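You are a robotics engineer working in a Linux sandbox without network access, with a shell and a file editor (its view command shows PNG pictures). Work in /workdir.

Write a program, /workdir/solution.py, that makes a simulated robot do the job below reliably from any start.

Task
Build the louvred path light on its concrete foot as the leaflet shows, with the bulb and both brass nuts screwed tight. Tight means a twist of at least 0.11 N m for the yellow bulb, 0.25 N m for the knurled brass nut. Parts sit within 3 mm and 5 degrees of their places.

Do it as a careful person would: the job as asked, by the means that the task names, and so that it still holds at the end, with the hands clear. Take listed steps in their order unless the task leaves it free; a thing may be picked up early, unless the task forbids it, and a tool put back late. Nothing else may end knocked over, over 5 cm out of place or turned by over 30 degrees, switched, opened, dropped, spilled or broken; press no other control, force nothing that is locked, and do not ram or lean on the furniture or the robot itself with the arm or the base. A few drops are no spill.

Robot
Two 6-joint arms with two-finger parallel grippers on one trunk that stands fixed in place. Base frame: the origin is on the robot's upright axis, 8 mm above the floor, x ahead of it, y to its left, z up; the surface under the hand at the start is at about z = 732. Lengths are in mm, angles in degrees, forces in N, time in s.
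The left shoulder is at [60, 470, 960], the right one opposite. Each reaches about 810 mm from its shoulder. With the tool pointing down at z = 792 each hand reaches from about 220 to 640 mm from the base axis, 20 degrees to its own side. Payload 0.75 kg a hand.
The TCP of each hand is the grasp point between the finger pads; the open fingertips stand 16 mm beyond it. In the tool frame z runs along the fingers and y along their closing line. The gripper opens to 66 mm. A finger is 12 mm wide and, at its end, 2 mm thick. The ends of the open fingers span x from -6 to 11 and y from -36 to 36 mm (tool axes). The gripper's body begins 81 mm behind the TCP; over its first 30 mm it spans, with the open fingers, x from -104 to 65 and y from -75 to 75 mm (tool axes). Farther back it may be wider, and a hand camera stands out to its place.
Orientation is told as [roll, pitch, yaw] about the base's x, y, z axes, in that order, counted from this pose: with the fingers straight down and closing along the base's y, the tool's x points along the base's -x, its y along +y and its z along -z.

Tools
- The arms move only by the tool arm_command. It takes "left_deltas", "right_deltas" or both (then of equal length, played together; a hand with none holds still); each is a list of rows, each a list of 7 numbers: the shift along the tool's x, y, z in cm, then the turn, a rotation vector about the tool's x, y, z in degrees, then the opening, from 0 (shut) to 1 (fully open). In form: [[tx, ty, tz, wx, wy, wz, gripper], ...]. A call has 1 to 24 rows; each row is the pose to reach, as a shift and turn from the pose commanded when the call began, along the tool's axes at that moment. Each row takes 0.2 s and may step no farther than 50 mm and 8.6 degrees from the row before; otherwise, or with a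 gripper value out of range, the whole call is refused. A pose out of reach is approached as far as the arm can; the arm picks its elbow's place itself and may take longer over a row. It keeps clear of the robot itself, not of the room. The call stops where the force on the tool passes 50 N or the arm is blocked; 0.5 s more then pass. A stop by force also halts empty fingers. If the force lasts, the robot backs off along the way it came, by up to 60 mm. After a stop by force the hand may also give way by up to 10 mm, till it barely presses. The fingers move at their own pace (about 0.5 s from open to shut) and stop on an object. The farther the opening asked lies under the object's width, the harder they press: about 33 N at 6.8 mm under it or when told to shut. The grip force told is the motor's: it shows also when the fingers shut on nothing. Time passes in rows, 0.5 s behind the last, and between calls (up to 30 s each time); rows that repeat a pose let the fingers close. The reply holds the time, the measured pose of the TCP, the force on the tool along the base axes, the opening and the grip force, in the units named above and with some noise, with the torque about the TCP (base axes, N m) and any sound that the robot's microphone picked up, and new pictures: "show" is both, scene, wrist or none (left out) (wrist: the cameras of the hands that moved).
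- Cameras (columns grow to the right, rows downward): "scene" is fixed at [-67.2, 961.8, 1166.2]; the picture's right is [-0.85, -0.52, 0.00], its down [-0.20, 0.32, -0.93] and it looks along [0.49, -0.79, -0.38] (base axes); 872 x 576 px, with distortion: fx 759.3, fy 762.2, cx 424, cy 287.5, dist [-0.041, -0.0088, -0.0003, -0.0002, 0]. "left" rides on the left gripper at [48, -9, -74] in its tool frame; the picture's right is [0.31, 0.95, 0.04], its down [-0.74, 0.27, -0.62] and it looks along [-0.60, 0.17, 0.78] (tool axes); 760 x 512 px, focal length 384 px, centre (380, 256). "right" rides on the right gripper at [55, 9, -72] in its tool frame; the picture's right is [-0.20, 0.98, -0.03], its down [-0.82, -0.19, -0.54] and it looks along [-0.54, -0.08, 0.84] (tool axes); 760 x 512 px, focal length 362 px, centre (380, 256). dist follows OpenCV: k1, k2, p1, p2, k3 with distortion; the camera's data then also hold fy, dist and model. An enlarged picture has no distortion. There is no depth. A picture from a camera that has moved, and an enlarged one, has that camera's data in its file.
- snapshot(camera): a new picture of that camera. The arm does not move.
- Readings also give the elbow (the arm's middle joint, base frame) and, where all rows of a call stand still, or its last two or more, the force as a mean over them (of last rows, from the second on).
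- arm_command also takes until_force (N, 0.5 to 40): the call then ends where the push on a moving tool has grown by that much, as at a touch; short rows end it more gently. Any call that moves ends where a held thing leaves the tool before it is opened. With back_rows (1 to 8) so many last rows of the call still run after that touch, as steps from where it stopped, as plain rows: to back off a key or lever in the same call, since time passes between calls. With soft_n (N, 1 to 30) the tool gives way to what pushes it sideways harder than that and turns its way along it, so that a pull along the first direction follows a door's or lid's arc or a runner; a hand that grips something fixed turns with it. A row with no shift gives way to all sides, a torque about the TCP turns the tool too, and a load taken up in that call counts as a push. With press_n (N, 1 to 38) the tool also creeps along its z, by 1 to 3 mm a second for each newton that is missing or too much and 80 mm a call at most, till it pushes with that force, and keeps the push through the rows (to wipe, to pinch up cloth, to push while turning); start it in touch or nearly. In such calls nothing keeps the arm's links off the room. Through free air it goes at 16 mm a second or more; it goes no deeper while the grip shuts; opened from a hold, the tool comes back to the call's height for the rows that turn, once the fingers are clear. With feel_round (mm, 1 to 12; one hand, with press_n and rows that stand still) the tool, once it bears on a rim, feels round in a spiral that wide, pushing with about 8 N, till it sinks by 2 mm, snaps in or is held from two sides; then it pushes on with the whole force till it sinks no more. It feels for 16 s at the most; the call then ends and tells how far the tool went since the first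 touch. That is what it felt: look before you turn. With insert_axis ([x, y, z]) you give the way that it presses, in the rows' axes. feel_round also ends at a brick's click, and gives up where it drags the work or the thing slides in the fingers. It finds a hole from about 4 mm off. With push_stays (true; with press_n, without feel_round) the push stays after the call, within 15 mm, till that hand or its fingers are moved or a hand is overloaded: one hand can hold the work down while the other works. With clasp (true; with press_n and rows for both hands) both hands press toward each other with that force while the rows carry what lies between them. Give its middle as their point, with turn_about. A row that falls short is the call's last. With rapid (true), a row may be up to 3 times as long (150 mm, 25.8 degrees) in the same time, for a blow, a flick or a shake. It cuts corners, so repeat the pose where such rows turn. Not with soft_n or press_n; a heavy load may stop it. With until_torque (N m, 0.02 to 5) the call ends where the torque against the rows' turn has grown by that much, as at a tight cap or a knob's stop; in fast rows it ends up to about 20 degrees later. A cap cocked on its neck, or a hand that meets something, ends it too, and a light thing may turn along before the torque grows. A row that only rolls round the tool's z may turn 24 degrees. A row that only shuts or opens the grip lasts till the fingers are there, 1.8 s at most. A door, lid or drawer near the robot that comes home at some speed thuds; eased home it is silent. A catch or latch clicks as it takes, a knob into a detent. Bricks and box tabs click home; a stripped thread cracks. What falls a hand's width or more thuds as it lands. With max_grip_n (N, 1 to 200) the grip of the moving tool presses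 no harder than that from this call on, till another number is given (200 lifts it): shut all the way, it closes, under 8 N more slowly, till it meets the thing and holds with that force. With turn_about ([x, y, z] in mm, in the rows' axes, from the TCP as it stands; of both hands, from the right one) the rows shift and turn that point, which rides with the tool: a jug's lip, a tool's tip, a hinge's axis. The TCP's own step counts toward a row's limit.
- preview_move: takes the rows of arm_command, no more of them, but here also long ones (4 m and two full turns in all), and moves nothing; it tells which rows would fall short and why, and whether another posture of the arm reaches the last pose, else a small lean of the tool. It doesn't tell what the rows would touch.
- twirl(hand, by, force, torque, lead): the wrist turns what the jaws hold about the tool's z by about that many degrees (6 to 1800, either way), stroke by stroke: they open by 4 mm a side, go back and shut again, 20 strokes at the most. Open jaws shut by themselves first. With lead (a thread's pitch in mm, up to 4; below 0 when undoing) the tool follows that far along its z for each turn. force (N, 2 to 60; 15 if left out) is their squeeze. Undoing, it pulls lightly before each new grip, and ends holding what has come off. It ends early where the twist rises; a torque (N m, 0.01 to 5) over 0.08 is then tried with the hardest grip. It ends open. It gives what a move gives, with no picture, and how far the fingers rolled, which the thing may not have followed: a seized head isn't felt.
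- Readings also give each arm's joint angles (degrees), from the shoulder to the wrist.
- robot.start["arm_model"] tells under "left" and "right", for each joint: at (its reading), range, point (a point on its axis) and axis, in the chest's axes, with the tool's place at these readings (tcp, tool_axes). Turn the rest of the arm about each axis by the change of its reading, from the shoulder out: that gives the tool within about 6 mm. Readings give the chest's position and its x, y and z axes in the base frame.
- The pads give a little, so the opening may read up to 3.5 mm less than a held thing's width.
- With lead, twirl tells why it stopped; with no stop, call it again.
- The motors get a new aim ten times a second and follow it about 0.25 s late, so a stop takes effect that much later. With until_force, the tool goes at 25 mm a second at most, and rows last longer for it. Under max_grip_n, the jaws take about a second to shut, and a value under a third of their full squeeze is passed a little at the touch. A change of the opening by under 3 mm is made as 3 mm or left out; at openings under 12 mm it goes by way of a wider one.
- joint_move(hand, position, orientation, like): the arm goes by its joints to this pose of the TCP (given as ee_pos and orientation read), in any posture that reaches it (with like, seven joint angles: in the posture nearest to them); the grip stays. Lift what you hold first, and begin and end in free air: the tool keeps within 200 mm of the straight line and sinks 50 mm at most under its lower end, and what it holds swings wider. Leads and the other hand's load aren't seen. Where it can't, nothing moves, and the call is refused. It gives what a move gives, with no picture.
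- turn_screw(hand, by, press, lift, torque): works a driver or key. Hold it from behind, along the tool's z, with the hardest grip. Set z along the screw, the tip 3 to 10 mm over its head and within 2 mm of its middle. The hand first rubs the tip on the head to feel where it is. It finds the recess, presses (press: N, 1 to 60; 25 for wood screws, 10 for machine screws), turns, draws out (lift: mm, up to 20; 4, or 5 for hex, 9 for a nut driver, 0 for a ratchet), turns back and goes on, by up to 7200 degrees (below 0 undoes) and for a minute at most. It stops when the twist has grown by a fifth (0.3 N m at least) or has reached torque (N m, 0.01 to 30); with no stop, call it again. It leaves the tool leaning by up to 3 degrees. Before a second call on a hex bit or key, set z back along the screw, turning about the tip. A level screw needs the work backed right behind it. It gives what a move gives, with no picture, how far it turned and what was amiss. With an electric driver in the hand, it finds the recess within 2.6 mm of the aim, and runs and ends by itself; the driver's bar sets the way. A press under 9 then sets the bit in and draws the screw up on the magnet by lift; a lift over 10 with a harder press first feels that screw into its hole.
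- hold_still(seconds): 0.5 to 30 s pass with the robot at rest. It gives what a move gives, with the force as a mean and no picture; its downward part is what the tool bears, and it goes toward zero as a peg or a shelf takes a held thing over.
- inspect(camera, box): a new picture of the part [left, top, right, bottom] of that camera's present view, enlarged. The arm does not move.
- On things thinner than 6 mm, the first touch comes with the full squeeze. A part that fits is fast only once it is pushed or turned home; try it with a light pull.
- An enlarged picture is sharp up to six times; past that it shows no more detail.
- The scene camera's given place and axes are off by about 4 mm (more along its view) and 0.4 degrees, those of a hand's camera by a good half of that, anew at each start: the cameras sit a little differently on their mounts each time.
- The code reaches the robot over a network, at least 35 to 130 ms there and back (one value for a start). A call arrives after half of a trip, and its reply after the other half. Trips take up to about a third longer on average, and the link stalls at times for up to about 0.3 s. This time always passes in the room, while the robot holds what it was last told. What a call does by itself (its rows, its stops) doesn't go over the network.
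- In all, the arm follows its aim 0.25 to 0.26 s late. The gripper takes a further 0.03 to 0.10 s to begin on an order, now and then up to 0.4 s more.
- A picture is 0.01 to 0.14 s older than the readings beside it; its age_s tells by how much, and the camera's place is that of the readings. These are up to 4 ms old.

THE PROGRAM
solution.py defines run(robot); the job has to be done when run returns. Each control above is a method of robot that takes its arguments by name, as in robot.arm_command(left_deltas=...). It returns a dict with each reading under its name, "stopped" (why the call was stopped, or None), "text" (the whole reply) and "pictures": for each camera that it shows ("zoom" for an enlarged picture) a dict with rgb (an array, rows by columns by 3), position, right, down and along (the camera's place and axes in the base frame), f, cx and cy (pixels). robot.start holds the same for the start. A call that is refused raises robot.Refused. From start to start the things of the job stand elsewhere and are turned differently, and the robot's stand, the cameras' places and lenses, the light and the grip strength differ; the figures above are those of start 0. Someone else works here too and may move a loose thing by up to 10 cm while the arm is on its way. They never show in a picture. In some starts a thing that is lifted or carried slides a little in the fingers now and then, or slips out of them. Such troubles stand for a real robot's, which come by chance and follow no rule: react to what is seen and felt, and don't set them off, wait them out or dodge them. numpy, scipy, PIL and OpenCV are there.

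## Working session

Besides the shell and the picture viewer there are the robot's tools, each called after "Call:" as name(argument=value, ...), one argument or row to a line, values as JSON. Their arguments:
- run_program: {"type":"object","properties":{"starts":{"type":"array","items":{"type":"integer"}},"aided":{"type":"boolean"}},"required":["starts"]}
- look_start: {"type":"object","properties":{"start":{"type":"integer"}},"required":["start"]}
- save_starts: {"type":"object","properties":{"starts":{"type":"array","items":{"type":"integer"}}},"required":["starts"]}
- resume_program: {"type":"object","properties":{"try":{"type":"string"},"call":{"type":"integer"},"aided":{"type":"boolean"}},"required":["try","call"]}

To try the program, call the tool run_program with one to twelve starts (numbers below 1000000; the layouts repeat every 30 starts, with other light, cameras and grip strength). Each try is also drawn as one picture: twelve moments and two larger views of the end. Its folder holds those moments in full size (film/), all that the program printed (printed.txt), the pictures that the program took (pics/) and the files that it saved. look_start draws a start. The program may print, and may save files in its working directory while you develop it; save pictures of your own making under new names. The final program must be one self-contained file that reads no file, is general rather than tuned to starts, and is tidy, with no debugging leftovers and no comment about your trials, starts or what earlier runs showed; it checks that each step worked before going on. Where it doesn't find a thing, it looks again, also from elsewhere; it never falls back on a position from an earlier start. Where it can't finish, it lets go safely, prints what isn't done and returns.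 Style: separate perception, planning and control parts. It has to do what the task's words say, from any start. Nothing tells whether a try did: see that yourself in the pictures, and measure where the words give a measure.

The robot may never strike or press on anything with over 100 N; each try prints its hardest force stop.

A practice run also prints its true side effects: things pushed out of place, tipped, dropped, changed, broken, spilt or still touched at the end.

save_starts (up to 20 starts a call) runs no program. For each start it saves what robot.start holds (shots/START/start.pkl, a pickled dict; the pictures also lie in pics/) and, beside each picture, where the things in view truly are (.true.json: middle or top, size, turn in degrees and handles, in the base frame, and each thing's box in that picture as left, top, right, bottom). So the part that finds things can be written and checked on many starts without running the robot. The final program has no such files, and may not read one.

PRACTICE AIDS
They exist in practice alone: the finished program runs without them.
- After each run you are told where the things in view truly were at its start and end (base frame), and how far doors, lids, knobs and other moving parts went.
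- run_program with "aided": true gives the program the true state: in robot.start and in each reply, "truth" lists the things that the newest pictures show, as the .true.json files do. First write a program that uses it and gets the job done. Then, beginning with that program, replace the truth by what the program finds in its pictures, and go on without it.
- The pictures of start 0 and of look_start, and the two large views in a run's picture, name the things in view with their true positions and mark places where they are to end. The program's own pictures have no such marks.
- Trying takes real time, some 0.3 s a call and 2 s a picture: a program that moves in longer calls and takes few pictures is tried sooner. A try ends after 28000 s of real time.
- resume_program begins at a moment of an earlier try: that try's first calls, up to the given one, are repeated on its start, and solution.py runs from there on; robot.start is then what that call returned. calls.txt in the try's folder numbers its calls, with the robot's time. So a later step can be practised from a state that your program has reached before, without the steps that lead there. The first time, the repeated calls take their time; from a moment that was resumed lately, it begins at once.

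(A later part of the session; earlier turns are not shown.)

```bash
cd /workdir && cat src/h_handling.py
```

```text
PARKED = np.array([0.0, -10.0, 100.0, 0.0, 80.0, 0.0])
RESTING = (6, 6, 0.7, 1.5, 1.5, 8)     # how far a resting part may be from where it is thought (shifts, turns)
ON_SEAT = (0.8, 0.8, 4, 3, 3, 1)
ON_THREAD = (4, 4, 1, 0.5, 0.5, 1)
UPRIGHT = (3, 3, 1.5, 0.5, 0.5, 1)
IN_FINGERS = (3, 0.5, 3, 1.5, 5, 3)   # the same for a held part, in the tool's axes


class Lost(Trouble):
    """A part is not where it was thought to be."""


class Handling:
    """Takes parts up and sets them down, looking before each touch."""

    def __init__(self, arms, scene):
        self.arms, self.scene = arms, scene

    def space(self, arm, opening=0.0):
        return Space(arm.model, self.scene.bench, self.scene.points(arm.held), max(arm.width, opening), arm.load)

    def move(self, arm, joints, opening=None):
        """Travels above the top of all loose parts, as any of them may have been moved."""
        if not all(each.sure for each in self.arms.values()):
            for each in self.arms.values():  # a stop of one arm halts both
                each.jump(each.readings)
        tops = [part.skin[:, 2].max() for part in self.scene.loose() if part is not arm.held]
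        level = max(*tops, self.scene.bench.top + (25 if arm.held else 90), 0) + 20
        corners = self.space(arm, opening or 0).route(arm.aimed_joints, joints, level)
        if corners is None:
            raise Trouble("there is no free way")
        arm.opening = opening or arm.opening
        arm.travel(corners)

    def park(self, arm):
        if np.abs(arm.aimed_joints - PARKED).max() > 3:
            self.move(arm, PARKED)

    def go(self, arm, tool, opening=None):
        self.park(next(other for other in self.arms.values() if other is not arm))
        self.move(arm, arm.model.solve(tool), opening)

    def looks(self, arm, part):
        """Yields ever more views of a part: from where the hand is, then also from one side, then from two."""
        if self.can_see(arm, part, arm.joints, arm.width):
            yield [arm.picture(part.centre, part.size + 12)]
        yield from itertools.islice(itertools.accumulate([view] for view in self.views_of(arm, part)), 2)

    def look_at(self, arm, part):
        """Brings a resting part's pose up to date; returns the motion from the old pose to the new."""
        for views in itertools.islice(self.looks(arm, part), 2):
            seen, backing = track(part, views, self.scene.screens(part), RESTING)
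            say('  look', part.shape.name, seen.centre - part.centre, angle_between(seen.axis, part.axis), backing, snap(views[0], [seen]))  #D
            if backing > CONVINCING[part.shape]:
                motion, part.pose = seen.pose @ inverse(part.pose), seen.pose
                return motion
        raise Lost(f"the {part.shape.name} is not where it was")

    def look_at_load(self, arm, margin=12.0):
        """Brings the held part's pose in the fingers up to date; returns the view."""
        self.check_grip(arm)
        view = arm.picture(apply(arm.tool, arm.load.centre), arm.load.size + margin)
        arm.held.pose = view.tool @ arm.load.pose
        seen, backing = track(arm.held, [view], self.scene.screens(arm.held), IN_FINGERS, view.tool[:3, :3])
        now = seen.at(inverse(view.tool) @ seen.pose)
        say('  load', seen.shape.name, now.centre - arm.load.centre, rotation_vector(now.pose @ inverse(arm.load.pose)), backing, snap(view, [seen, self.scene.foot]))  #D
        if backing > CONVINCING[seen.shape]:
            arm.load = now
        return view

    @staticmethod
    def close_in(arm, goal, way):
        """Goes to the goal from the direction of the way, in ever shorter steps; returns the miss."""
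        for distance, attempts in ((26, 1), (16, 3), (9, 2), (4, 1), (0, 3)):
            for _ in range(attempts):
                miss = arm.step(shift(unit(way) * distance) @ goal)
                if norm(miss) < 1.8:
                    break
        say('  closed in', miss @ goal[:3, :3])  #D
        return miss

    def grasp(self, part, hold):
        """Closes the fingers on a part."""
        arm = self.arms[hold.hand]
        self.go(arm, hold.before, hold.opening)
        tool = self.look_at(arm, part) @ hold.tool
        if norm((tool - hold.tool)[:3, 3]) > 5 or norm(rotation_vector(tool @ inverse(hold.tool))) > 8:
            raise Trouble(f"the {part.shape.name} has moved")
        if norm(self.close_in(arm, tool, -tool[:3, 2])) > 4:
            self.let_go(arm, hold.opening, hold.before)
            raise Trouble(f"the fingers did not get round the {part.shape.name}")
        arm.set_opening(FULL_OPENING if hold.grip.spreads else 0)
        say('  grasped', state(arm))  #D
        if abs(arm.width - part.scale * hold.grip.width) > 4:
            self.let_go(arm, hold.opening, hold.before)
            raise Lost(f"the fingers missed the {part.shape.name}")
        return arm, tool

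    def pick(self, part, hold):
        arm, tool = self.grasp(part, hold)
        arm.held, arm.load, arm.grip = part, part.at(inverse(tool) @ part.pose), hold.grip
        arm.step(raised(tool, 8), gain=0)
        miss = arm.step(raised(tool, LIFT), gain=0)
        say('  lifted', miss)  #D
        if miss[2] > 12:
            arm.step(tool, gain=0)
            self.let_go(arm, hold.opening, hold.before)
            raise Lost(f"the {part.shape.name} is held fast")
        self.look_at_load(arm)

    def check_grip(self, arm):
        """Opens a hand whose load has slipped out."""
        if abs(arm.width - arm.load.scale * arm.grip.width) > max(6, 0.2 * arm.grip.width):
            name, arm.held, arm.load = arm.load.shape.name, None, None
            raise Lost(f"the {name} slipped out")

    @staticmethod
    def let_go(arm, opening, retreat):
        arm.set_opening(opening, max_grip_n=200)
        arm.held = arm.load = None
        start = arm.tool
        for distance in (4, 12):
            arm.step(blend(start, retreat, distance / norm((retreat - start)[:3, 3])), gain=0.3)
        arm.step(retreat)

    def put(self, arm, hold):
        """Sets the held part down on the bench."""
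        part = arm.held
        self.go(arm, hold.before)
        arm.load = part.at(inverse(hold.tool) @ hold.pose)
        self.look_at_load(arm)
        tool = hold.pose @ inverse(arm.load.pose)
        self.close_in(arm, tool, UP)
        arm.step(raised(tool, -3), gain=0)
        part.pose = hold.pose
        self.let_go(arm, hold.opening, raised(tool, LIFT))
        self.look_at(arm, part)

    def slide_foot(self, arm, station):
        """Draws the foot over the board by its socket, bearing some of its weight."""
        foot, hold = self.scene.foot, plan_slide(self.scene, arm.model, station)
        if hold is None:
            raise Lost("the foot cannot be grasped")
        _, tool = self.grasp(foot, hold)
        grasp, start = inverse(foot.pose) @ tool, foot.pose
        length = norm((station - start)[:3, 3])
        for gone in np.linspace(0, length, int(length / 10) + 2):
            level = blend(start, station, min(gone / min(length, 25), 1))
            level[:2, 3] = blend(start, station, gone / length)[:2, 3]
            arm.bias[2] = 10
            arm.step(level @ grasp)
        arm.bias = np.zeros(6)
        arm.step(arm.tool, gain=0)
        foot.pose = shift(np.r_[(arm.tool - station @ grasp)[:2, 3], 0]) @ station
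        self.let_go(arm, hold.opening, arm.tool @ shift(-APPROACH * UP))
        self.look_at(arm, foot)

    def sight_rod(self, arm, seat, hover):
        """The foot as placed by the end of one rod, seen past the load from two sides."""
        foot, space = self.scene.foot, self.space(arm)
        end = Part(ROD_END, seat.pose(foot, ROD_TOP - ROD_END.height), foot.scale)
        around, posts = end.point(ROD_END.height - 2) + 6 * sphere(30), []
        for tool in shift(np.vstack([17 * circle(12), 28 * circle(12)]) - 8 * UP) @ hover:
            if space.way_gap([tool]) > 5:
                view, load = arm.foresee(arm.model.solve(tool), arm.width), arm.load.at(tool @ arm.load.pose)
                if view.shows(view.project(around)).all() and not load.hides(around, view.eye).any():
                    posts.append(tool)
        if len(posts) < 2:
            return foot
        views = []
        for tool in min(itertools.combinations(posts, 2), key=lambda pair: abs(norm((pair[0] - pair[1])[:3, 3]) - 36)):
            arm.step(tool, gain=0)
            views.append(arm.picture(end.centre, 22))
            views[-1].leave_out(apply(views[-1].tool, arm.load.skin))
        arm.step(raised(hover, -4), gain=0)
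        seen, backing = track(end, views, self.scene.screens(foot, [arm.held]), UPRIGHT)
        say('  rod', len(posts), seen.point(14) - end.point(14), backing, *[snap(v, [seen]) for v in views])  #D
        if backing < CONVINCING[ROD_END]:
            return None
        return foot.at(shift(seen.point(ROD_END.height) - end.point(ROD_END.height)) @ foot.pose)

    def sight_foot(self, view):
        """The foot, if the view shows that it has not been moved."""
        foot, others = self.scene.lamp()
        seen = best_shift([foot], [view], 10, 1.0, others)
        say('  lamp', seen.centre - foot.centre, agreement(seen, [view], others), len(visible_contour(foot, view, others)[0]))  #D
        return foot if norm(seen.centre - foot.centre) < 3.5 and agreement(seen, [view], others) > 0.2 else None

    def mount(self, arm, seat, hold):
        """Brings the held part over its guide, lowers it and lets go; if it catches, lifts it again and gives False."""
        part = arm.held
        self.go(arm, hold.before)
        arm.load = planned = part.at(inverse(hold.tool) @ hold.pose)
        view = self.look_at_load(arm, 60)
        if norm(arm.load.skin - planned.skin).max() > 4:
            raise Trouble(f"the {part.shape.name} slid in the fingers")
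        if seat.side:
            foot = self.sight_rod(arm, seat, hold.before)
        else:  # a louvre or the hood hides the foot
            foot = self.scene.foot if part.shape.has_twins else self.sight_foot(view)
        if foot is None:
            return False
        top, end = self.scene.foot.local(np.array([hold.before @ arm.load.pose, hold.pose])[:, :3, 3])[:, 2]

        def lower(height, gain=0.55):
            miss = arm.step(seat.pose(foot, height) @ inverse(arm.load.pose), gain, arm.load.pose[:3, 3])
            say('   at', round(height, 1), miss, arm.reply[arm.hand + '_contact_force'][2])  #D
            return height - miss @ foot.axis / foot.scale

        for height in [*np.arange(top - 8, seat.entry + 16, -15), seat.entry + 13, seat.entry + 8]:
            lower(height)
        self.look_at_load(arm)
        for height in [seat.entry + 4, seat.entry + 1, *np.arange(seat.entry - 2, end + 1, -3)[:3],
                       *np.arange(seat.entry - 18, end + 4, -14), end - 1]:
            reached = lower(height, np.array([0.45, 0.45, 0.25]))
            if reached > height + 6:
                break
        say('  reached', reached, end)  #D
        if reached > end + 4:
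            arm.step(raised(arm.tool, 5), gain=0)
            arm.step(hold.before)
            return False
        self.scene.mounted[part] = seat
        part.pose = seat.pose(foot, reached if part.shape in THREADS else seat.height)
        self.let_go(arm, hold.opening, shift((hold.before - hold.tool)[:3, 3]) @ arm.tool)
        return True

    def check_seat(self, arm, part, seat, height):
        """Whether a mounted part is seen at that height of its seat; one that is off its guide counts as loose."""
        wanted, on_guide = part.at(seat.pose(self.scene.foot, height)), False
        for views in self.looks(arm, wanted):
            seen, backing = track(wanted, views, self.scene.screens(part), ON_SEAT)
            offset, tilt = seen.centre - wanted.centre, angle_between(seen.axis, wanted.axis)
            say('  seat', part.shape.name, offset, tilt, backing, snap(views[-1], [seen]))  #D
            if backing > CONVINCING[part.shape] and norm(offset[:2]) < 4.5:
                part.pose, on_guide = seen.pose, True
                if norm(offset) < 2.8 and tilt < 4.5:
                    return True
        if not on_guide:
            del self.scene.mounted[part]
            raise Lost(f"the {part.shape.name} is not on its seat")
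        return False

    def views_of(self, arm, part):
        """Yields close views of a part from one side after another."""
        self.park(next(other for other in self.arms.values() if other is not arm))
        slants, bearings = lattice([42, 20, 58], [-60, 60, 0, -120, 120, 180]).T
        directions = (turn("z", heading(SHOULDER[arm.hand] - part.centre) + bearings) @ turn("y", slants))[:, :3, 2]
        for joints in self.space(arm, FULL_OPENING).viewpoints(part.centre, 160 + part.size, directions):
            if joints is not None and self.can_see(arm, part, joints, FULL_OPENING):
                self.move(arm, joints, FULL_OPENING)
                yield arm.picture(part.centre, part.size + 12)

    def can_see(self, arm, part, joints, opening):
        screens = [] if part.shape is FOOT else self.scene.screens(part)
        return visible_share(part, arm.foresee(joints, opening), screens) > 0.45

    def locate_lamp(self, arm):
        if not find_lamp(list(itertools.islice(self.views_of(arm, self.scene.foot), 2)), self.scene, 35):
            raise Lost("the foot is not where it was")


class Screwing:
    """Runs a part down its thread stroke by stroke and tightens it.

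    The hand bears down towards the middle of the foot's base, so that the foot does not turn along.
    """

    WRIST_FRICTION = 0.05  # N m
    SNUG = 0.07            # N m

    def __init__(self, hands, arm, part):
        self.hands, self.scene, self.arm, self.part = hands, hands.scene, arm, part
        self.grip, self.thread = GRIPS[part.shape][0], THREADS[part.shape]
        self.opening = self.grip.opening(part.scale, 3)
        self.stroke = plan_stroke(Space(arm.model, self.scene.bench, self.scene.points(part), self.opening),
                                  part.at(self.scene.mounted[part].pose(self.scene.foot)))
        if len(self.stroke) < 5:
            raise Trouble(f"there is no room to turn the {part.shape.name}")
        self.sweep = STROKE_STEP * (len(self.stroke) - 1)
        self.start, self.width = arm.model.solve(self.pose(0)), 0.0  # the joints and opening when the stroke began

    def pose(self, step):
        return make_pose(self.scene.foot.pose[:3, :3], self.part.pose[:3, 3]) @ self.stroke[step]

    def run(self):
        self.hands.go(self.arm, raised(self.pose(-1), APPROACH), self.opening)
        self.hands.close_in(self.arm, self.pose(-1), UP)
        try:
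            self.turn_home()
        finally:
            self.ease_off()
            self.hands.let_go(self.arm, self.opening, raised(self.arm.tool, LIFT))

    def turn_home(self):
        """Where the pads or the foot slip before the twist has a good reserve, it tries other pushes."""
        attempts, snug = [(10, 0.08), (16, 0.07), (6, 0.06), (13, 0.04), (20, 0.03), (9, 0.02)], False
        for _ in range(int(500 * self.thread.turns / self.sweep) + 8):
            self.regrip()
            while self.can_turn():
                if not snug:
                    snug = self.run_down()
                    continue
                reached = self.tighten(attempts[0][0])
                snug = reached > self.SNUG
                if snug and reached > self.thread.tight + attempts.pop(0)[1]:
                    return
                if snug:
                    break
            if not attempts:
                break
            self.ease_off()
        raise Trouble(f"the {self.part.shape.name} does not come tight")

    def ease_off(self):
        self.arm.push(np.zeros(3))
        self.arm.set_opening(self.arm.opening)

    def regrip(self):
        """Opens, turns back, centres the fingers on the part as seen from both ends of the stroke, and shuts them."""
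        arm, part = self.arm, self.part
        arm.set_opening(self.opening, max_grip_n=200)
        views = [arm.picture(part.centre, part.size + 15)]
        turned_back = np.r_[arm.aimed_joints[:5], self.start[5]]
        arm.follow(joint_path(arm.hand, arm.aimed_joints, turned_back, swing=22), rapid=True)
        views.append(arm.picture(part.centre, part.size + 15))
        seen, backing = track(part, views, self.scene.screens(part), ON_THREAD)
        say('   see', seen.centre - part.centre, backing, self.scene.foot.local(seen.pose[:3, 3])[2], *[snap(v, [seen]) for v in views if backing < .55])  #D
        if backing < CONVINCING[part.shape] + 0.08:
            raise Trouble(f"the {part.shape.name} is not between the fingers")
        self.scene.move_lamp(shift((seen.centre - part.centre) * [1, 1, 0]))
        part.pose = shift(seen.centre - part.centre) @ part.pose
        for _ in range(5):
            miss = arm.step(self.pose(0), np.array([0.55, 0.55, 0.25])) @ self.pose(0)[:3, :3]
            if (np.abs(miss) < [0.6, 1.2, 2.0]).all():
                break
        self.start = arm.joints
        arm.push(np.zeros(3))
        arm.set_opening(0, max_grip_n=self.thread.safe_grip)
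        self.width = arm.width
        say('   grip', _, miss, apply(inverse(arm.tool), part.centre), arm.width, truth(arm))  #D
        if abs(arm.width - part.scale * self.grip.width) > 4:
            raise Trouble(f"the fingers missed the {part.shape.name}")

    @property
    def stroke_left(self):
        return self.sweep - abs(self.arm.aimed_joints[5] - self.start[5])

    def can_turn(self):
        """Whether some of the stroke is left and the pads are still well on the part."""
        strayed = (self.arm.tool - self.pose(0))[:3, 3]
        return self.stroke_left > 1 and strayed[2] > -4.5 and norm(strayed[:2]) < 5 and self.arm.width > self.width - 1.6

    def turn(self, angle):
        """Turns on; returns the twist that the part then bears."""
        self.arm.roll(min(angle, self.stroke_left))
        return self.arm.twisting - self.WRIST_FRICTION

    def run_down(self):
        """Turns till the twist rises, which gives True, or till a new grip is needed."""
        self.arm.push(-3 * UP)
        while self.can_turn():
            if self.turn(12) > self.SNUG:
                say('   snug', self.arm.twisting, (self.arm.tool - self.pose(0))[:3, 3], truth(self.arm))  #D
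                return True
        say('   stroke', self.stroke_left, self.arm.twisting, (self.arm.tool - self.pose(0))[:3, 3], self.arm.width, self.arm.reply[self.arm.hand + '_contact_force'], truth(self.arm))  #D
        return False

    def tighten(self, push):
        """Turns on by small steps till well past tight, or till the twist grows no more; returns the twist reached."""
        tight, twists, means = self.thread.tight, [], [0.0]
        self.arm.push(push * unit(self.scene.foot.point(-80) - self.part.centre))
        while self.can_turn():
            twists.append(self.turn(1.5))
            means.append(sum(twists[-3:]) / 3)
            if twists[-1] > tight + 0.18 or means[-1] > tight + 0.12:
                say('  tight', push, *twists[-12:], (self.arm.tool - self.pose(0))[:3, 3], self.arm.reply[self.arm.hand + '_contact_force'], truth(self.arm))  #D
                return max(twists[-1], means[-1])
            if len(twists) > 5 and (means[-1] < 0.04 or max(means[-5:]) < max(means[:-5]) + 0.005):
                break
        say('  tight?', push, *twists[-12:], (self.arm.tool - self.pose(0))[:3, 3], self.arm.reply[self.arm.hand + '_contact_force'], truth(self.arm))  #D
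        return max(means)
```

```bash
cd /workdir && cat src/i_job.py
```

```text
# =====================================================================================
# The job
# =====================================================================================

WORKER = "left"   # the hand that mounts; the other one hands things on by way of the board
PATIENCE = 9      # setbacks that one step of the leaflet may take

# Postures from which the hands' cameras see the whole bench from many sides, with every joint varied.
SURVEY = {
    "left": [(-22, -20, 121, 27, 68, 103), (0, 7, 105, 31, 52, 59), (16, -9, 126, -24, 19, 31),
             (8, -5, 116, -15, 93, -8), (2, -25, 121, 10, 86, -10), (-1, 23, 86, 46, 88, -27),
             (3, 3, 109, -25, 48, -45), (-5, 31, 54, -14, 116, -101), (-6, -18, 125, -25, 54, -113),
             (27, -23, 127, -28, 65, -90), (-2, 5, 97, 15, 54, -134), (30, 13, 95, 27, 59, -95),
             (52, 28, 66, 9, 106, 49), (64, -5, 114, -24, 51, 125), (43, 37, 46, -16, 88, 116),
             (36, 26, 69, -15, 71, 49)],
    "right": [(44, 29, 58, 0, 68, 130), (52, 8, 102, 24, 50, 26), (43, 7, 107, -10, 21, 14),
              (68, 37, 51, -14, 108, -19), (21, 37, 61, 48, 90, -16), (41, 38, 48, 6, 69, -74),
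              (48, 35, 52, -12, 74, -103), (37, 9, 102, -31, 52, -100), (50, -24, 135, -24, 56, -2),
              (24, -7, 122, 33, 51, -56), (7, -22, 131, 23, 57, -76), (8, -24, 126, 11, 75, -82),
              (11, 11, 94, 22, 54, -141), (1, 38, 48, 14, 115, -119), (9, 27, 68, 4, 105, 139),
              (20, 0, 100, 0, 70, 30)],
}


def survey_postures(count):
    """Pairs of postures for the survey with this number; each one looks from a little elsewhere."""
    return np.array([SURVEY[hand] for hand in HANDS]).swapaxes(0, 1) + np.sin(2 * count) * np.array([3, 0, 0, 0, 0, 18])


def survey(robot, arms, postures):
    """Takes both arms through their postures, from the first one on; returns their views."""
    views = []
    for goals in postures:
        moves = list(zip(arms.values(), goals))
        count = max(len(joint_path(arm.hand, arm.aimed_joints, goal, 55, 18)) for arm, goal in moves)
        rows = {arm.hand + "_deltas": arm.rows(joint_path(arm.hand, arm.aimed_joints, goal, 55, 18, count) + [goal] * 2)
                for arm, goal in moves}
        reply = ask(robot, "arm_command", **rows, rapid=True, show="wrist")
        for arm, goal in moves:
            arm.take(reply)
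            views.append(View(reply["pictures"][arm.hand], arm.model, arm.width))
            DBG.setdefault('log', []).append(dict(h=arm.hand, r={k: v for k, v in reply.items() if k not in ('pictures', 'text')}, pic=reply['pictures'][arm.hand]))  #D
            if fault_of(reply):
                arm.jump(arm.readings)
    dump_survey()  #D
    return views


def first_look(robot, arms):
    """Calibrates the arms, and finds the bench and the parts."""
    postures = survey_postures(0)
    for arm, posture in zip(arms.values(), postures[0]):
        arm.jump(posture)
    views = survey(robot, arms, postures)
    height, room = calibrate({hand: arm.model for hand, arm in arms.items()}, views)
    for arm in arms.values():
        arm.aim = arm.readings
    scene = Scene(Bench(views, height, room, 1.025), [])
    for shape in (HOOD, RING, FOOT):
        add_parts(views, scene, fits_on_bench(views, scene, shape, growth=0.03))
    scene = Scene(Bench(views, height, room, float(np.median([part.scale for part in scene.parts] or 1.025))), [])
    take_stock(views, scene)
    return scene


class Job:
    """Follows the leaflet, checks each step, and starts a step afresh from what it sees when that goes wrong."""

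    def __init__(self, robot, arms, scene):
        self.robot, self.arms, self.scene = robot, arms, scene
        self.worker = arms[WORKER]
        self.models = {hand: arm.model for hand, arm in arms.items()}
        self.hands = Handling(arms, scene)
        self.to_do = leaflet_seats()
        self.foot_ready, self.stale, self.wants_rest = False, False, False
        self.surveys = 0
        self.tried = []  # the picks of this step so far

    def build(self):
        while self.to_do:
            mark(self)  #D
            seat, setbacks = self.to_do[0], 0
            self.tried = []
            while seat in self.to_do:
                try:
                    self.advance(seat)
                except Trouble as trouble:
                    say('TROUBLE', trouble)  #D
                    self.stale |= isinstance(trouble, Lost)
                    setbacks += 1
                    if setbacks > PATIENCE or len(self.tried) > 2 * PATIENCE:
                        raise

    def advance(self, seat):
        """Does the next thing that this seat calls for."""
        carrier = next((arm for arm in self.arms.values() if arm.held), None)
        placed = next((part for part, where in self.scene.mounted.items() if where == seat), None)
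        if carrier:
            self.deliver(carrier, seat)
        elif self.stale:
            self.look_again(seat)
        elif not self.foot_ready:
            self.prepare_foot()
        elif placed is None:
            self.take_one([part for part in self.scene.loose() if part.shape is seat.shape], seat)
        else:
            self.finish(placed, seat)

    def look_again(self, seat):
        self.surveys += 1
        postures = survey_postures(self.surveys)
        for arm in self.arms.values():
            self.hands.park(arm)
        for arm, posture in zip(self.arms.values(), postures[0]):
            self.hands.move(arm, posture, FULL_OPENING)
        take_stock(survey(self.robot, self.arms, postures), self.scene, seat)
        self.stale = self.foot_ready = False

    def prepare_foot(self):
        """Slides a foot that stands tilted or far off to where the hand can turn things on it."""
        scene = self.scene
        if not any(part.shape is FOOT for part in scene.parts):
            raise Lost("the foot is not to be seen")
        scene.station, in_the_way = (scene.foot.pose, []) if scene.mounted else plan_station(scene, WORKER)
        say('station', (scene.station - scene.foot.pose)[:3, 3], [part.shape.name for part in in_the_way])  #D
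        if in_the_way:
            self.take_one(in_the_way, None)
        elif norm((scene.station - scene.foot.pose)[:3, 3]) > 1:
            self.hands.slide_foot(self.worker, scene.station)
        else:
            self.hands.locate_lamp(self.worker)
            self.foot_ready = True

    def itinerary(self, part, seat):
        return Itinerary(self.scene, self.models, WORKER, part, seat)

    def take_one(self, parts, seat):
        """Picks up the handiest of these parts or, if all are hemmed in, one of their neighbours."""
        if not parts:
            raise Lost(f"no {seat.shape.name} is to be seen")
        options = []
        for part in sorted(parts, key=lambda part: norm(part.centre - self.scene.foot.centre)):
            options.append((*self.itinerary(part, seat).first_leg(self.tried), part))
            if np.isfinite(options[-1][0]):
                break
        cost, pick, direct, part = options[-1]
        for neighbour in self.scene.loose() if pick is None else ():
            if neighbour not in parts and min(neighbour.distance(other.skin).min() for other in parts) < 45:
                options.append((*self.itinerary(neighbour, None).first_leg(self.tried), neighbour))
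                cost, pick, direct, part = min(options, key=lambda option: option[0])
        say('take', part.shape.name, part.centre, cost, pick and pick.hand, direct)  #D
        if pick is None:
            raise Lost(f"the {part.shape.name} cannot be grasped")
        self.tried.append(pick)
        self.wants_rest = not direct
        self.hands.pick(part, pick)

    def deliver(self, arm, seat):
        """Brings the held part to its seat or, if it is to be grasped anew, to a resting place."""
        part = arm.held
        self.hands.check_grip(arm)
        itinerary = self.itinerary(part, seat if part.shape is seat.shape and self.foot_ready else None)
        grasps = [(arm.grip, inverse(arm.load.pose))]
        mount = None if self.wants_rest else itinerary.straight(None, itinerary.at_seat(grasps))[2]
        if mount:
            self.wants_rest = not self.hands.mount(arm, seat, mount)
            if self.wants_rest:
                self.foot_ready = False
                raise Trouble(f"the {part.shape.name} did not go onto its seat")
        else:
            self.hands.put(arm, itinerary.by_rest(arm.hand, None, grasps)[2] or self.tried[-1])

    def finish(self, part, seat):
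        """Tightens a part that screws, and checks that it sits where it should."""
        if seat.shape in THREADS:
            self.hands.check_seat(self.worker, part, seat, self.scene.foot.local(part.pose[:3, 3])[2])
            self.foot_ready = False
            Screwing(self.hands, self.worker, part).run()
        for _ in range(2):
            if not self.foot_ready:
                self.prepare_foot()
            if self.hands.check_seat(self.worker, part, seat, seat.height):
                self.to_do.remove(seat)
                return
            self.foot_ready = False
        if seat.shape not in THREADS:
            del self.scene.mounted[part]  # so it is taken off and put on anew
        raise Trouble(f"the {part.shape.name} does not sit right")

    def withdraw(self):
        """Sets down what is still held and takes the hands clear."""
        for arm in self.arms.values():
            try:
                self.wants_rest = True
                if arm.held:
                    self.deliver(arm, self.to_do[0])
                self.hands.park(arm)
            except Trouble as trouble:
                print(f"The {arm.hand} hand stays where it is: {trouble}.")


def run(robot):
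    robot = Counted(robot)  #D
    if RESUME: return resumed(robot)  #D
    arms = {hand: Arm(robot, hand) for hand in HANDS}
    work(Job(robot, arms, first_look(robot, arms)))


def work(job):
    try:
        job.build()
        print("The path light is built; the bulb and both nuts are tight.")
    except Trouble as trouble:
        print(f"Stopped because {trouble}. Not done: {', '.join(seat.shape.name for seat in job.to_do)}.")
    job.withdraw()
```

```bash
cd /workdir && cat src/a_geometry.py src/a_shapes.py
```

```text
"""Builds the louvred path light with two soft-jointed arms.

Parts of this file: geometry and kinematics, perception, planning, control, the job.
Lengths are in mm and angles in degrees; a pose is a 4 x 4 matrix in the base frame.
"""
import itertools
from collections import namedtuple
from dataclasses import dataclass, field, replace
from functools import cached_property

import cv2
import numpy as np
from scipy import ndimage
from scipy.spatial import ConvexHull, cKDTree
from scipy.spatial.transform import Rotation

# =====================================================================================
# Geometry and kinematics
# =====================================================================================

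HANDS = ("left", "right")
UP = np.array([0.0, 0.0, 1.0])


def unit(v):
    return v / np.maximum(np.linalg.norm(v, axis=-1, keepdims=True), 1e-12)


def norm(v):
    return np.linalg.norm(v, axis=-1)


def wrap(angle, period=360.0):
    return (angle + period / 2) % period - period / 2


def heading(v):
    return np.degrees(np.arctan2(v[..., 1], v[..., 0]))


def angle_between(a, b):
    return np.degrees(np.arccos(np.clip((unit(a) * unit(b)).sum(-1), -1, 1)))


def turn(axis, angle):
    """Pose(s) turned about the axis "x", "y" or "z"."""
    a = np.radians(np.asarray(angle, float))
    i, j = {"x": (1, 2), "y": (2, 0), "z": (0, 1)}[axis]
    pose = np.tile(np.eye(4), a.shape + (1, 1))
    pose[..., i, i] = pose[..., j, j] = np.cos(a)
    pose[..., j, i] = np.sin(a)
    pose[..., i, j] = -np.sin(a)
    return pose


def shift(offset):
    offset = np.asarray(offset, float)
    pose = np.tile(np.eye(4), offset.shape[:-1] + (1, 1))
    pose[..., :3, 3] = offset
    return pose


def make_pose(rotation, position):
    pose = shift(position)
    pose[..., :3, :3] = rotation
    return pose


def twist(step):
    """Pose from a shift and a rotation vector."""
    return make_pose(Rotation.from_rotvec(step[3:], degrees=True).as_matrix(), step[:3])


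def rotation_vector(pose):
    return Rotation.from_matrix(pose[..., :3, :3]).as_rotvec(degrees=True)


def inverse(pose):
    return np.linalg.inv(pose)


def apply(pose, points):
    return np.asarray(points, float) @ pose[:3, :3].T + pose[:3, 3]


def raised(pose, height):
    return shift(UP * height) @ pose


def blend(a, b, t):
    """The pose at fraction t of the straight way from a to b."""
    partial = Rotation.from_rotvec(t * rotation_vector(inverse(a) @ b), degrees=True).as_matrix()
    return make_pose(a[:3, :3] @ partial, (1 - t) * a[:3, 3] + t * b[:3, 3])


def pose_along(axis, position, x_hint=(1.0, 0.0, 0.0)):
    """A pose whose z is the axis and whose x is near the hint."""
    z = unit(np.asarray(axis, float))
    y = np.cross(z, x_hint)
    y = unit(y if norm(y) > 0.1 else np.cross(z, np.roll(x_hint, 1)))
    return make_pose(np.column_stack([np.cross(y, z), y, z]), position)


def nearest_rotation(matrix):
    u, _, vt = np.linalg.svd(matrix)
    return u @ vt


def circle(count):
    a = (np.arange(count) + 0.5) * 2 * np.pi / count
    return np.column_stack([np.cos(a), np.sin(a), np.zeros(count)])


def sphere(count):
    """Directions spread evenly all round."""
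    z, a = np.linspace(1, -1, count), np.arange(count) * np.pi * (3 - np.sqrt(5))
    return np.column_stack([np.sqrt(1 - z ** 2) * np.cos(a), np.sqrt(1 - z ** 2) * np.sin(a), z])


def lattice(*axes):
    return np.stack(np.meshgrid(*axes, indexing="ij"), -1).reshape(-1, len(axes)).astype(float)


SHOULDER = {"left": np.array([60.0, 470.0, 960.0]), "right": np.array([60.0, -470.0, 960.0])}
JOINT_SIGN = {"left": np.array([-1.0, 1, 1, -1, 1, -1]), "right": np.ones(6)}
UPPER_ARM = np.array([59.55, 0.0, 300.0])
FOREARM = 300.0
WRIST_TO_TCP = 199.9
FINGERS_DOWN = turn("y", 180)


def link_poses(hand, joints):
    """Poses of the shoulder, elbow, wrist and tool for joint angles of shape (..., 6)."""
    a = np.moveaxis(np.asarray(joints, float) * JOINT_SIGN[hand], -1, 0)
    shoulder = shift(SHOULDER[hand]) @ turn("z", a[0]) @ turn("y", a[1])
    elbow = shoulder @ shift(UPPER_ARM) @ turn("y", a[2] - 90)
    wrist = elbow @ shift([FOREARM, 0, 0]) @ turn("x", a[3]) @ turn("y", a[4])
    tool = wrist @ turn("x", a[5]) @ shift([WRIST_TO_TCP, 0, 0]) @ turn("y", 90)
    return shoulder, elbow, wrist, tool


def forward(hand, joints):
    return link_poses(hand, joints)[3]


def solve_joints(hand, tool):
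    """Elbow-up joint angles for tool pose(s); NaN where the wrist is out of reach."""
    w = tool[..., :3, 3] - WRIST_TO_TCP * tool[..., :3, 2] - SHOULDER[hand]
    upper, span = norm(UPPER_ARM), norm(w)
    crank = np.degrees(np.arctan2(UPPER_ARM[0], UPPER_ARM[2]))

    def corner(a, b, opposite):
        return np.degrees(np.arccos(np.clip((a * a + b * b - opposite ** 2) / (2 * a * b), -1, 1)))

    waist = heading(w)
    lift = np.degrees(np.arctan2(norm(w[..., :2]), w[..., 2])) - corner(upper, span, FOREARM) - crank
    bend = 180 - corner(upper, FOREARM, span) + crank
    m = turn("y", 90 - lift - bend) @ turn("z", -waist) @ tool @ turn("y", -90)
    wrist = np.degrees([np.arctan2(m[..., 1, 0], -m[..., 2, 0]), np.arccos(np.clip(m[..., 0, 0], -1, 1)),
                        np.arctan2(m[..., 0, 1], m[..., 0, 2])])
    joints = np.stack([waist, lift, bend, *wrist], -1) * JOINT_SIGN[hand]
    return np.where((span < upper + FOREARM)[..., None], joints, np.nan)


def gravity_torques(hand, joints):
    """Rough torque (N m) that the arm's own weight puts on each joint."""
    shoulder, elbow, wrist, tool = link_poses(hand, joints)
    masses = [(0.8, apply(shoulder, 0.68 * UPPER_ARM)), (0.75, apply(elbow, [186, 0, 0])),
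              (0.9, apply(tool, [-12, 0, -115]))]
    hinges = [(shoulder, 1, 0), (elbow, 1, 1), (elbow, 0, 2), (wrist, 1, 2), (tool, 2, 2)]
    torques = [0.0]
    for link, axis, first in hinges:
        moment = sum(mass * (centre - link[:3, 3]) for mass, centre in masses[first:])
        torques.append(9.81e-3 * (moment[0] * link[1, axis] - moment[1] * link[0, axis]))
    return np.array(torques) * JOINT_SIGN[hand]


def push_torques(hand, joints, force):
    """The torque (N m) that each joint needs for the TCP to push with a force."""
    places = forward(hand, joints + np.vstack([np.zeros(6), 0.01 * np.eye(6)]))[:, :3, 3] / 1000
    return (places[1:] - places[0]) @ force / np.radians(0.01)


def read_joints(reply, hand):
    """Joint readings, made finer with the readings of the tool and the elbow."""
    coarse = np.array(reply[hand + "_joint angles"], float)[[0, 1, 3, 4, 5, 6]]
    sway = np.array(reply["chest position"], float) - [0, 0, 960]
    rotation = Rotation.from_euler("xyz", reply[hand + "_orientation"], degrees=True).as_matrix()
    trials = coarse + np.vstack([np.zeros(6), 0.01 * np.eye(6)])
    _, elbow, _, tool = link_poses(hand, trials)
    errors = np.hstack([trials - coarse,
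                        0.7 * (tool[:, :3, 3] + sway - reply[hand + "_ee_pos"]),
                        0.1 * (elbow[:, :3, 3] + sway - reply[hand + "_elbow"]),
                        rotation_vector((tool @ FINGERS_DOWN)[:, :3, :3] @ rotation.T)])
    return coarse - np.linalg.lstsq((errors[1:] - errors[0]).T / 0.01, errors[0], rcond=None)[0]


class ArmModel:
    """Relates an arm's readings to where its tool and camera truly are.

    The errors are: six joint offsets, the give of four joints under gravity (per N m), the camera's
    shift and turn on its bracket, the shoulder's shift and turn, and the focal length's relative error.
    """

    SPREAD = np.array([2.0] * 3 + [4.0] * 3 + [0.04, 0.06, 0.4, 0.4] + [0.25] * 3 + [0.2] * 3
                      + [6.0] * 3 + [0.6, 0.6, 0.01] + [0.003])

    def __init__(self, hand, bracket):
        self.hand = hand
        self.bracket = bracket
        self.errors = np.zeros(len(self.SPREAD))
        self.expected = np.zeros(len(self.SPREAD))

    def joint_error(self, joints, errors=None):
        e = self.errors if errors is None else errors
        return e[:6] + np.r_[0, e[6:10], 0] * gravity_torques(self.hand, joints)

    def true_joints(self, readings):
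        return readings + self.joint_error(readings)

    def readings_for(self, joints):
        return joints - self.joint_error(joints - self.errors[:6])

    def mount(self, errors=None):
        """The camera's pose in the tool frame."""
        return self.bracket @ twist((self.errors if errors is None else errors)[10:16])

    def stand(self, errors=None):
        shoulder = shift(SHOULDER[self.hand])
        return shoulder @ twist((self.errors if errors is None else errors)[16:22]) @ inverse(shoulder)

    def camera(self, readings, errors=None):
        joints = readings + self.joint_error(readings, errors)
        return self.stand(errors) @ forward(self.hand, joints) @ self.mount(errors)

    def tool(self, joints):
        return self.stand() @ forward(self.hand, joints)

    def solve(self, tool):
        return solve_joints(self.hand, inverse(self.stand()) @ tool)
# =====================================================================================
# Shapes of the gripper and of the parts
# =====================================================================================


def slab_corners(slabs):
    """Corners of a convex piece given as cross-sections (z, x from, x to, y from, y to)."""
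    return np.array([(x, y, z) for z, *ends in slabs for x in ends[:2] for y in ends[2:]], float)


FULL_OPENING = 66.0
FINGERTIP = np.array([3.0, 0.0, 16.0])
FINGER_PIECES = [  # y counts from the finger's own tip outward
    slab_corners([(16.3, -2, 8.2, -0.2, 2.6), (-35, -20.3, 18.6, 4.8, 24.5), (-40, -22.5, 21, 5.3, 24.5)]),
    slab_corners([(-38, -22, 21.5, 5, 24.5), (-45, -24, 27, 5.5, 24.5), (-50, -25, 29, 6, 24.5),
                  (-55, -26, 28.5, 6, 24.5), (-60, -22, 24, 6, 24.5), (-81, -20, 23, 6, 24.5)])]
BODY_BOXES = np.array([[(-34, -79, -150), (34, 79, -78)], [(34, -36, -115), (74, 36, -60)],
                       [(-110, -28, -152), (-30, 28, -94)], [(-40, -45, -225), (40, 45, -150)]], float)
FOREARM_RADIUS = 45.0
FINGER_EDGES = np.array([[(-3.25, 0.32, 12), (-21.14, 5.24, -38)], [(8.82, 4.19, 12), (16.13, 19.75, -24)]])

ROD_OFFSET = 43.2


class Shape:
    """A turned part. A profile runs counter-clockwise round its section as (radius, height, is a rim).

    The twin is a second profile, a rod or a rod's hole, that stands on both sides on the x axis.
    The twins and the neck (all below that height) are the telltales: they show how the part is turned.
    """

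    CELL = 0.25
    BORDER = 12.0

    def __init__(self, name, profile, twin=None, neck=0.0):
        self.name, self.has_twins, self.neck = name, twin is not None, neck
        self.bodies = [(np.zeros(3), np.array(profile, float))]
        if self.has_twins:
            self.bodies += [(np.array([side * ROD_OFFSET, 0, 0]), np.array(twin, float)) for side in (-1, 1)]
        self.radius, self.height = np.vstack([p for _, p in self.bodies])[:, :2].max(0)
        self.tables = [self._distance_table(p) for _, p in self.bodies]
        self.corners = np.vstack([self._corner_samples(*body) for body in self.bodies])
        self.flanks = np.vstack([self._flank_samples(*body, 0.35 * self.radius ** 0.5) for body in self.bodies])
        self.skin = np.vstack([(x, 0, z) + r * circle(int(1.5 * r) + 3) for body in self.bodies
                               for x, r, z, *_ in self._flank_samples(*body, 4.0, 0.0)])

    def _distance_table(self, profile):
        size = np.ceil((profile[:, :2].max(0) + [self.BORDER, 2 * self.BORDER]) / self.CELL).astype(int)
        solid = np.zeros(size[::-1], np.uint8)
        cv2.fillPoly(solid, [np.rint((profile[:, :2] + [0, self.BORDER]) / self.CELL).astype(np.int32)], 1)
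        return self.CELL * (ndimage.distance_transform_edt(1 - solid) - ndimage.distance_transform_edt(solid) + solid)

    @staticmethod
    def _normals(profile):
        return unit(np.diff(profile[:, :2], axis=0))[:, ::-1] * [1, -1]

    def _corner_samples(self, offset, profile):
        """Rows of (point, tangent, normal before, normal after, is a rim, is of a twin) round each corner."""
        normals, rows = np.pad(self._normals(profile), ((1, 1), (0, 0)), "edge"), []
        for (r, z, rim), before, after in zip(profile, normals, normals[1:]):
            ring = circle(int(14 * r ** 0.5))
            faces = [ring * n[0] + UP * n[1] for n in (before, after)]
            rows.append(np.hstack([offset + ring * r + UP * z, np.cross(UP, ring), *faces,
                                   np.tile([rim, offset.any()], (len(ring), 1))]))
        return np.vstack(rows)

    def _flank_samples(self, offset, profile, spacing, phase=0.5):
        """Rows of (x of the axis, radius, height, normal) along the profile."""
        rows = []
        for a, b, normal in zip(profile[:, :2], profile[1:, :2], self._normals(profile)):
            count = int(norm(b - a) / spacing + 1 - phase)
            rows += [(offset[0], *(a + (b - a) * (i + phase) / count), *normal) for i in range(count)]
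        return np.array(rows).reshape(-1, 5)

    def distance(self, points):
        """Signed distance of points, given in the part's frame."""
        distances = []
        for (offset, _), table in zip(self.bodies, self.tables):
            r = np.hypot(points[..., 0] - offset[0], points[..., 1]) / self.CELL
            z = (points[..., 2] + self.BORDER) / self.CELL
            col, row = np.minimum(r, table.shape[1] - 1), np.clip(z, 0, table.shape[0] - 1)
            distances.append(table[(row + 0.5).astype(int), (col + 0.5).astype(int)]
                             + self.CELL * np.hypot(r - col, z - row))
        return np.min(distances, 0)

    def contour(self, eye):
        """The lines that an eye sees: points, directions across the lines, and which are telltales."""
        point, tangent, before, after, flags = np.split(self.corners, [3, 6, 9, 12], 1)
        front = [((eye - point) * n).sum(1) > 0 for n in (before, after)]
        shown = (front[0] != front[1]) | (front[0] & (flags[:, 0] > 0))
        points, across = [point[shown]], [unit(np.cross(tangent, eye - point))[shown]]
        twins = [flags[shown, 1] > 0]
        x, r, z, outward, upward = self.flanks[self.flanks[:, 3] > 0.05].T
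        cosine = (r - upward / outward * (eye[2] - z)) / np.hypot(eye[0] - x, eye[1])
        grazed = np.abs(cosine) < 0.95
        for side in (-1, 1):
            a = np.arctan2(eye[1], eye[0] - x) + side * np.arccos(np.clip(cosine, -1, 1))
            points.append(np.column_stack([x + r * np.cos(a), r * np.sin(a), z])[grazed])
            across.append(np.column_stack([outward * np.cos(a), outward * np.sin(a), upward])[grazed])
            twins.append(x[grazed] != 0)
        points = np.vstack(points)
        return points, np.vstack(across), np.concatenate(twins) | (points[:, 2] < self.neck)


def sleeve(radius, height, bore, chamfer):
    return [(bore, chamfer, 1), (bore + chamfer, 0, 1), (radius, 0, 1), (radius, height, 1),
            (bore + chamfer, height, 1), (bore, height - chamfer, 1)]


FOOT_TOP, COLLAR_TOP, SOCKET_TOP, ROD_TOP = 37.5, 47.0, 60.0, 137.0
PLATE_BOTTOM, PLATE_TOP = 14.0, 16.8
GLOBE_RADIUS, GLOBE_HEIGHT = 16.75, 37.3

FOOT = Shape("foot", [(0, 0, 0), (58.5, 0, 1), (58.5, FOOT_TOP, 1), (55.75, FOOT_TOP, 1), (28, FOOT_TOP, 1),
                      (28, COLLAR_TOP, 1), (26.1, COLLAR_TOP, 1), (26.1, FOOT_TOP, 0), (13.25, FOOT_TOP, 1),
                      (13.25, SOCKET_TOP, 1), (7.75, SOCKET_TOP, 1), (6.75, 59, 1), (6.75, 45, 0), (0, 45, 0)],
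             twin=[(0, FOOT_TOP, 0), (2.6, FOOT_TOP, 0), (2.6, ROD_TOP - 1.2, 0), (1.4, ROD_TOP, 0), (0, ROD_TOP, 0)])
BULB = Shape("bulb", [(0, 0, 0), (2.7, 0, 0), (6, 4.5, 0), (6.1, 15.4, 1), (8.4, 17.6, 0), (12.7, 26.3, 1)]
             + [(GLOBE_RADIUS * np.cos(a), GLOBE_HEIGHT + GLOBE_RADIUS * np.sin(a), 0)
                for a in np.radians(np.arange(-30, 91, 10))], neck=27.0)
JAR = Shape("jar", [(22, 0, 0), (24.3, 0, 1), (24.3, 11, 0), (26.6, 17, 0), (26.6, 84, 1), (24.3, 86.3, 1),
                    (0, 86.3, 0), (0, 83, 0), (22, 83, 0)])
TUBE = Shape("tube", sleeve(7.5, 28.2, 3.25, 1.0))
NUT = Shape("nut", sleeve(10.7, 15.0, 2.85, 1.05))
ROD_HOLE = [(4.0, PLATE_TOP, 0), (3.5, PLATE_TOP, 1), (3.5, PLATE_TOP - 0.4, 0)]
RING = Shape("ring", [(28.5, PLATE_BOTTOM, 0), (53.5, PLATE_BOTTOM, 0), (62, 0, 0), (64.6, 0, 1),
                      (55.5, PLATE_TOP, 1), (28.5, PLATE_TOP, 1), (28.5, PLATE_BOTTOM, 0)], twin=ROD_HOLE)
HOOD = Shape("hood", [(0, PLATE_BOTTOM, 0), (53.5, PLATE_BOTTOM, 0), (65, 0, 0), (67.5, 0, 1), (55.5, PLATE_TOP, 1),
                      (29.5, PLATE_TOP, 1), (8.5, 27.2, 1), (8.5, 42.2, 1), (5.75, 45, 1), (0, 45, 0)], twin=ROD_HOLE)
ROD_END = Shape("rod", [(2.9, 0, 0), (2.9, 13.1, 0), (2.0, 14, 1), (0, 14, 0)])
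PEG = Shape("peg", [(0, 0, 0), (2.7, 0, 0), (2.7, 12, 1), (0, 12, 0)])
HOLDER = Shape("holder", sleeve(15.5, 11.0, 7.0, 0.2))

# The way to run down, the twist (N m) that counts as tight, and the grip (N) that cannot strip the thread.
Thread = namedtuple("Thread", "length turns tight safe_grip")
THREADS = {BULB: Thread(8.0, 3.0, 0.11, 18.0), NUT: Thread(5.0, 5.5, 0.25, 200.0)}

BOARD_SIZE = np.array([290.0, 655.0, 11.3])
BOARD_FIXTURES = [(PEG, x, y) for x in (-93, -37) for y in (-269, -209, -162, -115)] + [(HOLDER, -98, 107)]


@dataclass(eq=False)
class Part:
    shape: Shape
    pose: np.ndarray
    scale: float
    riders: tuple = ()  # parts that are seen as one with it, posed in its frame

    @property
    def members(self):
        return [self] + [rider.at(self.pose @ rider.pose) for rider in self.riders]

    @property
    def axis(self):
        return self.pose[:3, 2]

    @property
    def centre(self):
        return self.point(self.shape.height / 2)

    @property
    def size(self):
        """Radius of a ball round it."""
        return self.scale * np.hypot(self.shape.radius, self.shape.height / 2)

    @property
    def skin(self):
        return apply(self.pose, self.shape.skin * self.scale)

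    def point(self, height, side=0):
        """A point on its axis, or on that of a rod or hole (side -1 or 1)."""
        return apply(self.pose, self.scale * np.array([side * ROD_OFFSET, 0, height]))

    def local(self, points):
        return (points - self.pose[:3, 3]) @ self.pose[:3, :3] / self.scale

    def distance(self, points):
        return self.scale * self.shape.distance(self.local(points))

    def at(self, pose):
        return replace(self, pose=pose)

    def hides(self, points, eye):
        """Which points it hides from the eye."""
        rays = unit(eye - points)
        middle = ((self.centre - points) * rays).sum(1)
        half = np.sqrt(np.maximum(self.size ** 2 + middle ** 2 - norm(self.centre - points) ** 2, 0))
        near = np.flatnonzero((half > 0) & (middle + half > 0))
        first = np.maximum(middle - half, 0.5)[near, None]
        depths = first + ((middle + half)[near, None] - first) * np.linspace(0, 1, 40) ** 1.5
        hidden = np.zeros(len(points), bool)
        hidden[near] = (self.distance(points[near, None] + depths[..., None] * rays[near, None]) < -0.3).any(1)
        return hidden


@dataclass(frozen=True)
class Seat:
    """A part's place on the foot: on which rod (0: in the middle), how high, and where it meets its guide."""
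    shape: Shape
    side: int
    height: float
    entry: float

    def pose(self, foot, height=None):
        return make_pose(foot.pose[:3, :3], foot.point(self.height if height is None else height, self.side))


def leaflet_seats():
    """The seats in the leaflet's order: bulb, jar, three times two tubes and a louvre or the hood, two nuts."""
    seats, level = [Seat(BULB, 0, 45.0, SOCKET_TOP - 2), Seat(JAR, 0, FOOT_TOP, COLLAR_TOP)], FOOT_TOP
    for plate in (RING, RING, HOOD):
        seats += [Seat(TUBE, side, level, ROD_TOP) for side in (-1, 1)]
        level += TUBE.height - PLATE_BOTTOM
        seats.append(Seat(plate, 0, level, ROD_TOP - PLATE_BOTTOM))
        level += PLATE_TOP
    return seats + [Seat(NUT, side, level, ROD_TOP) for side in (-1, 1)]
```

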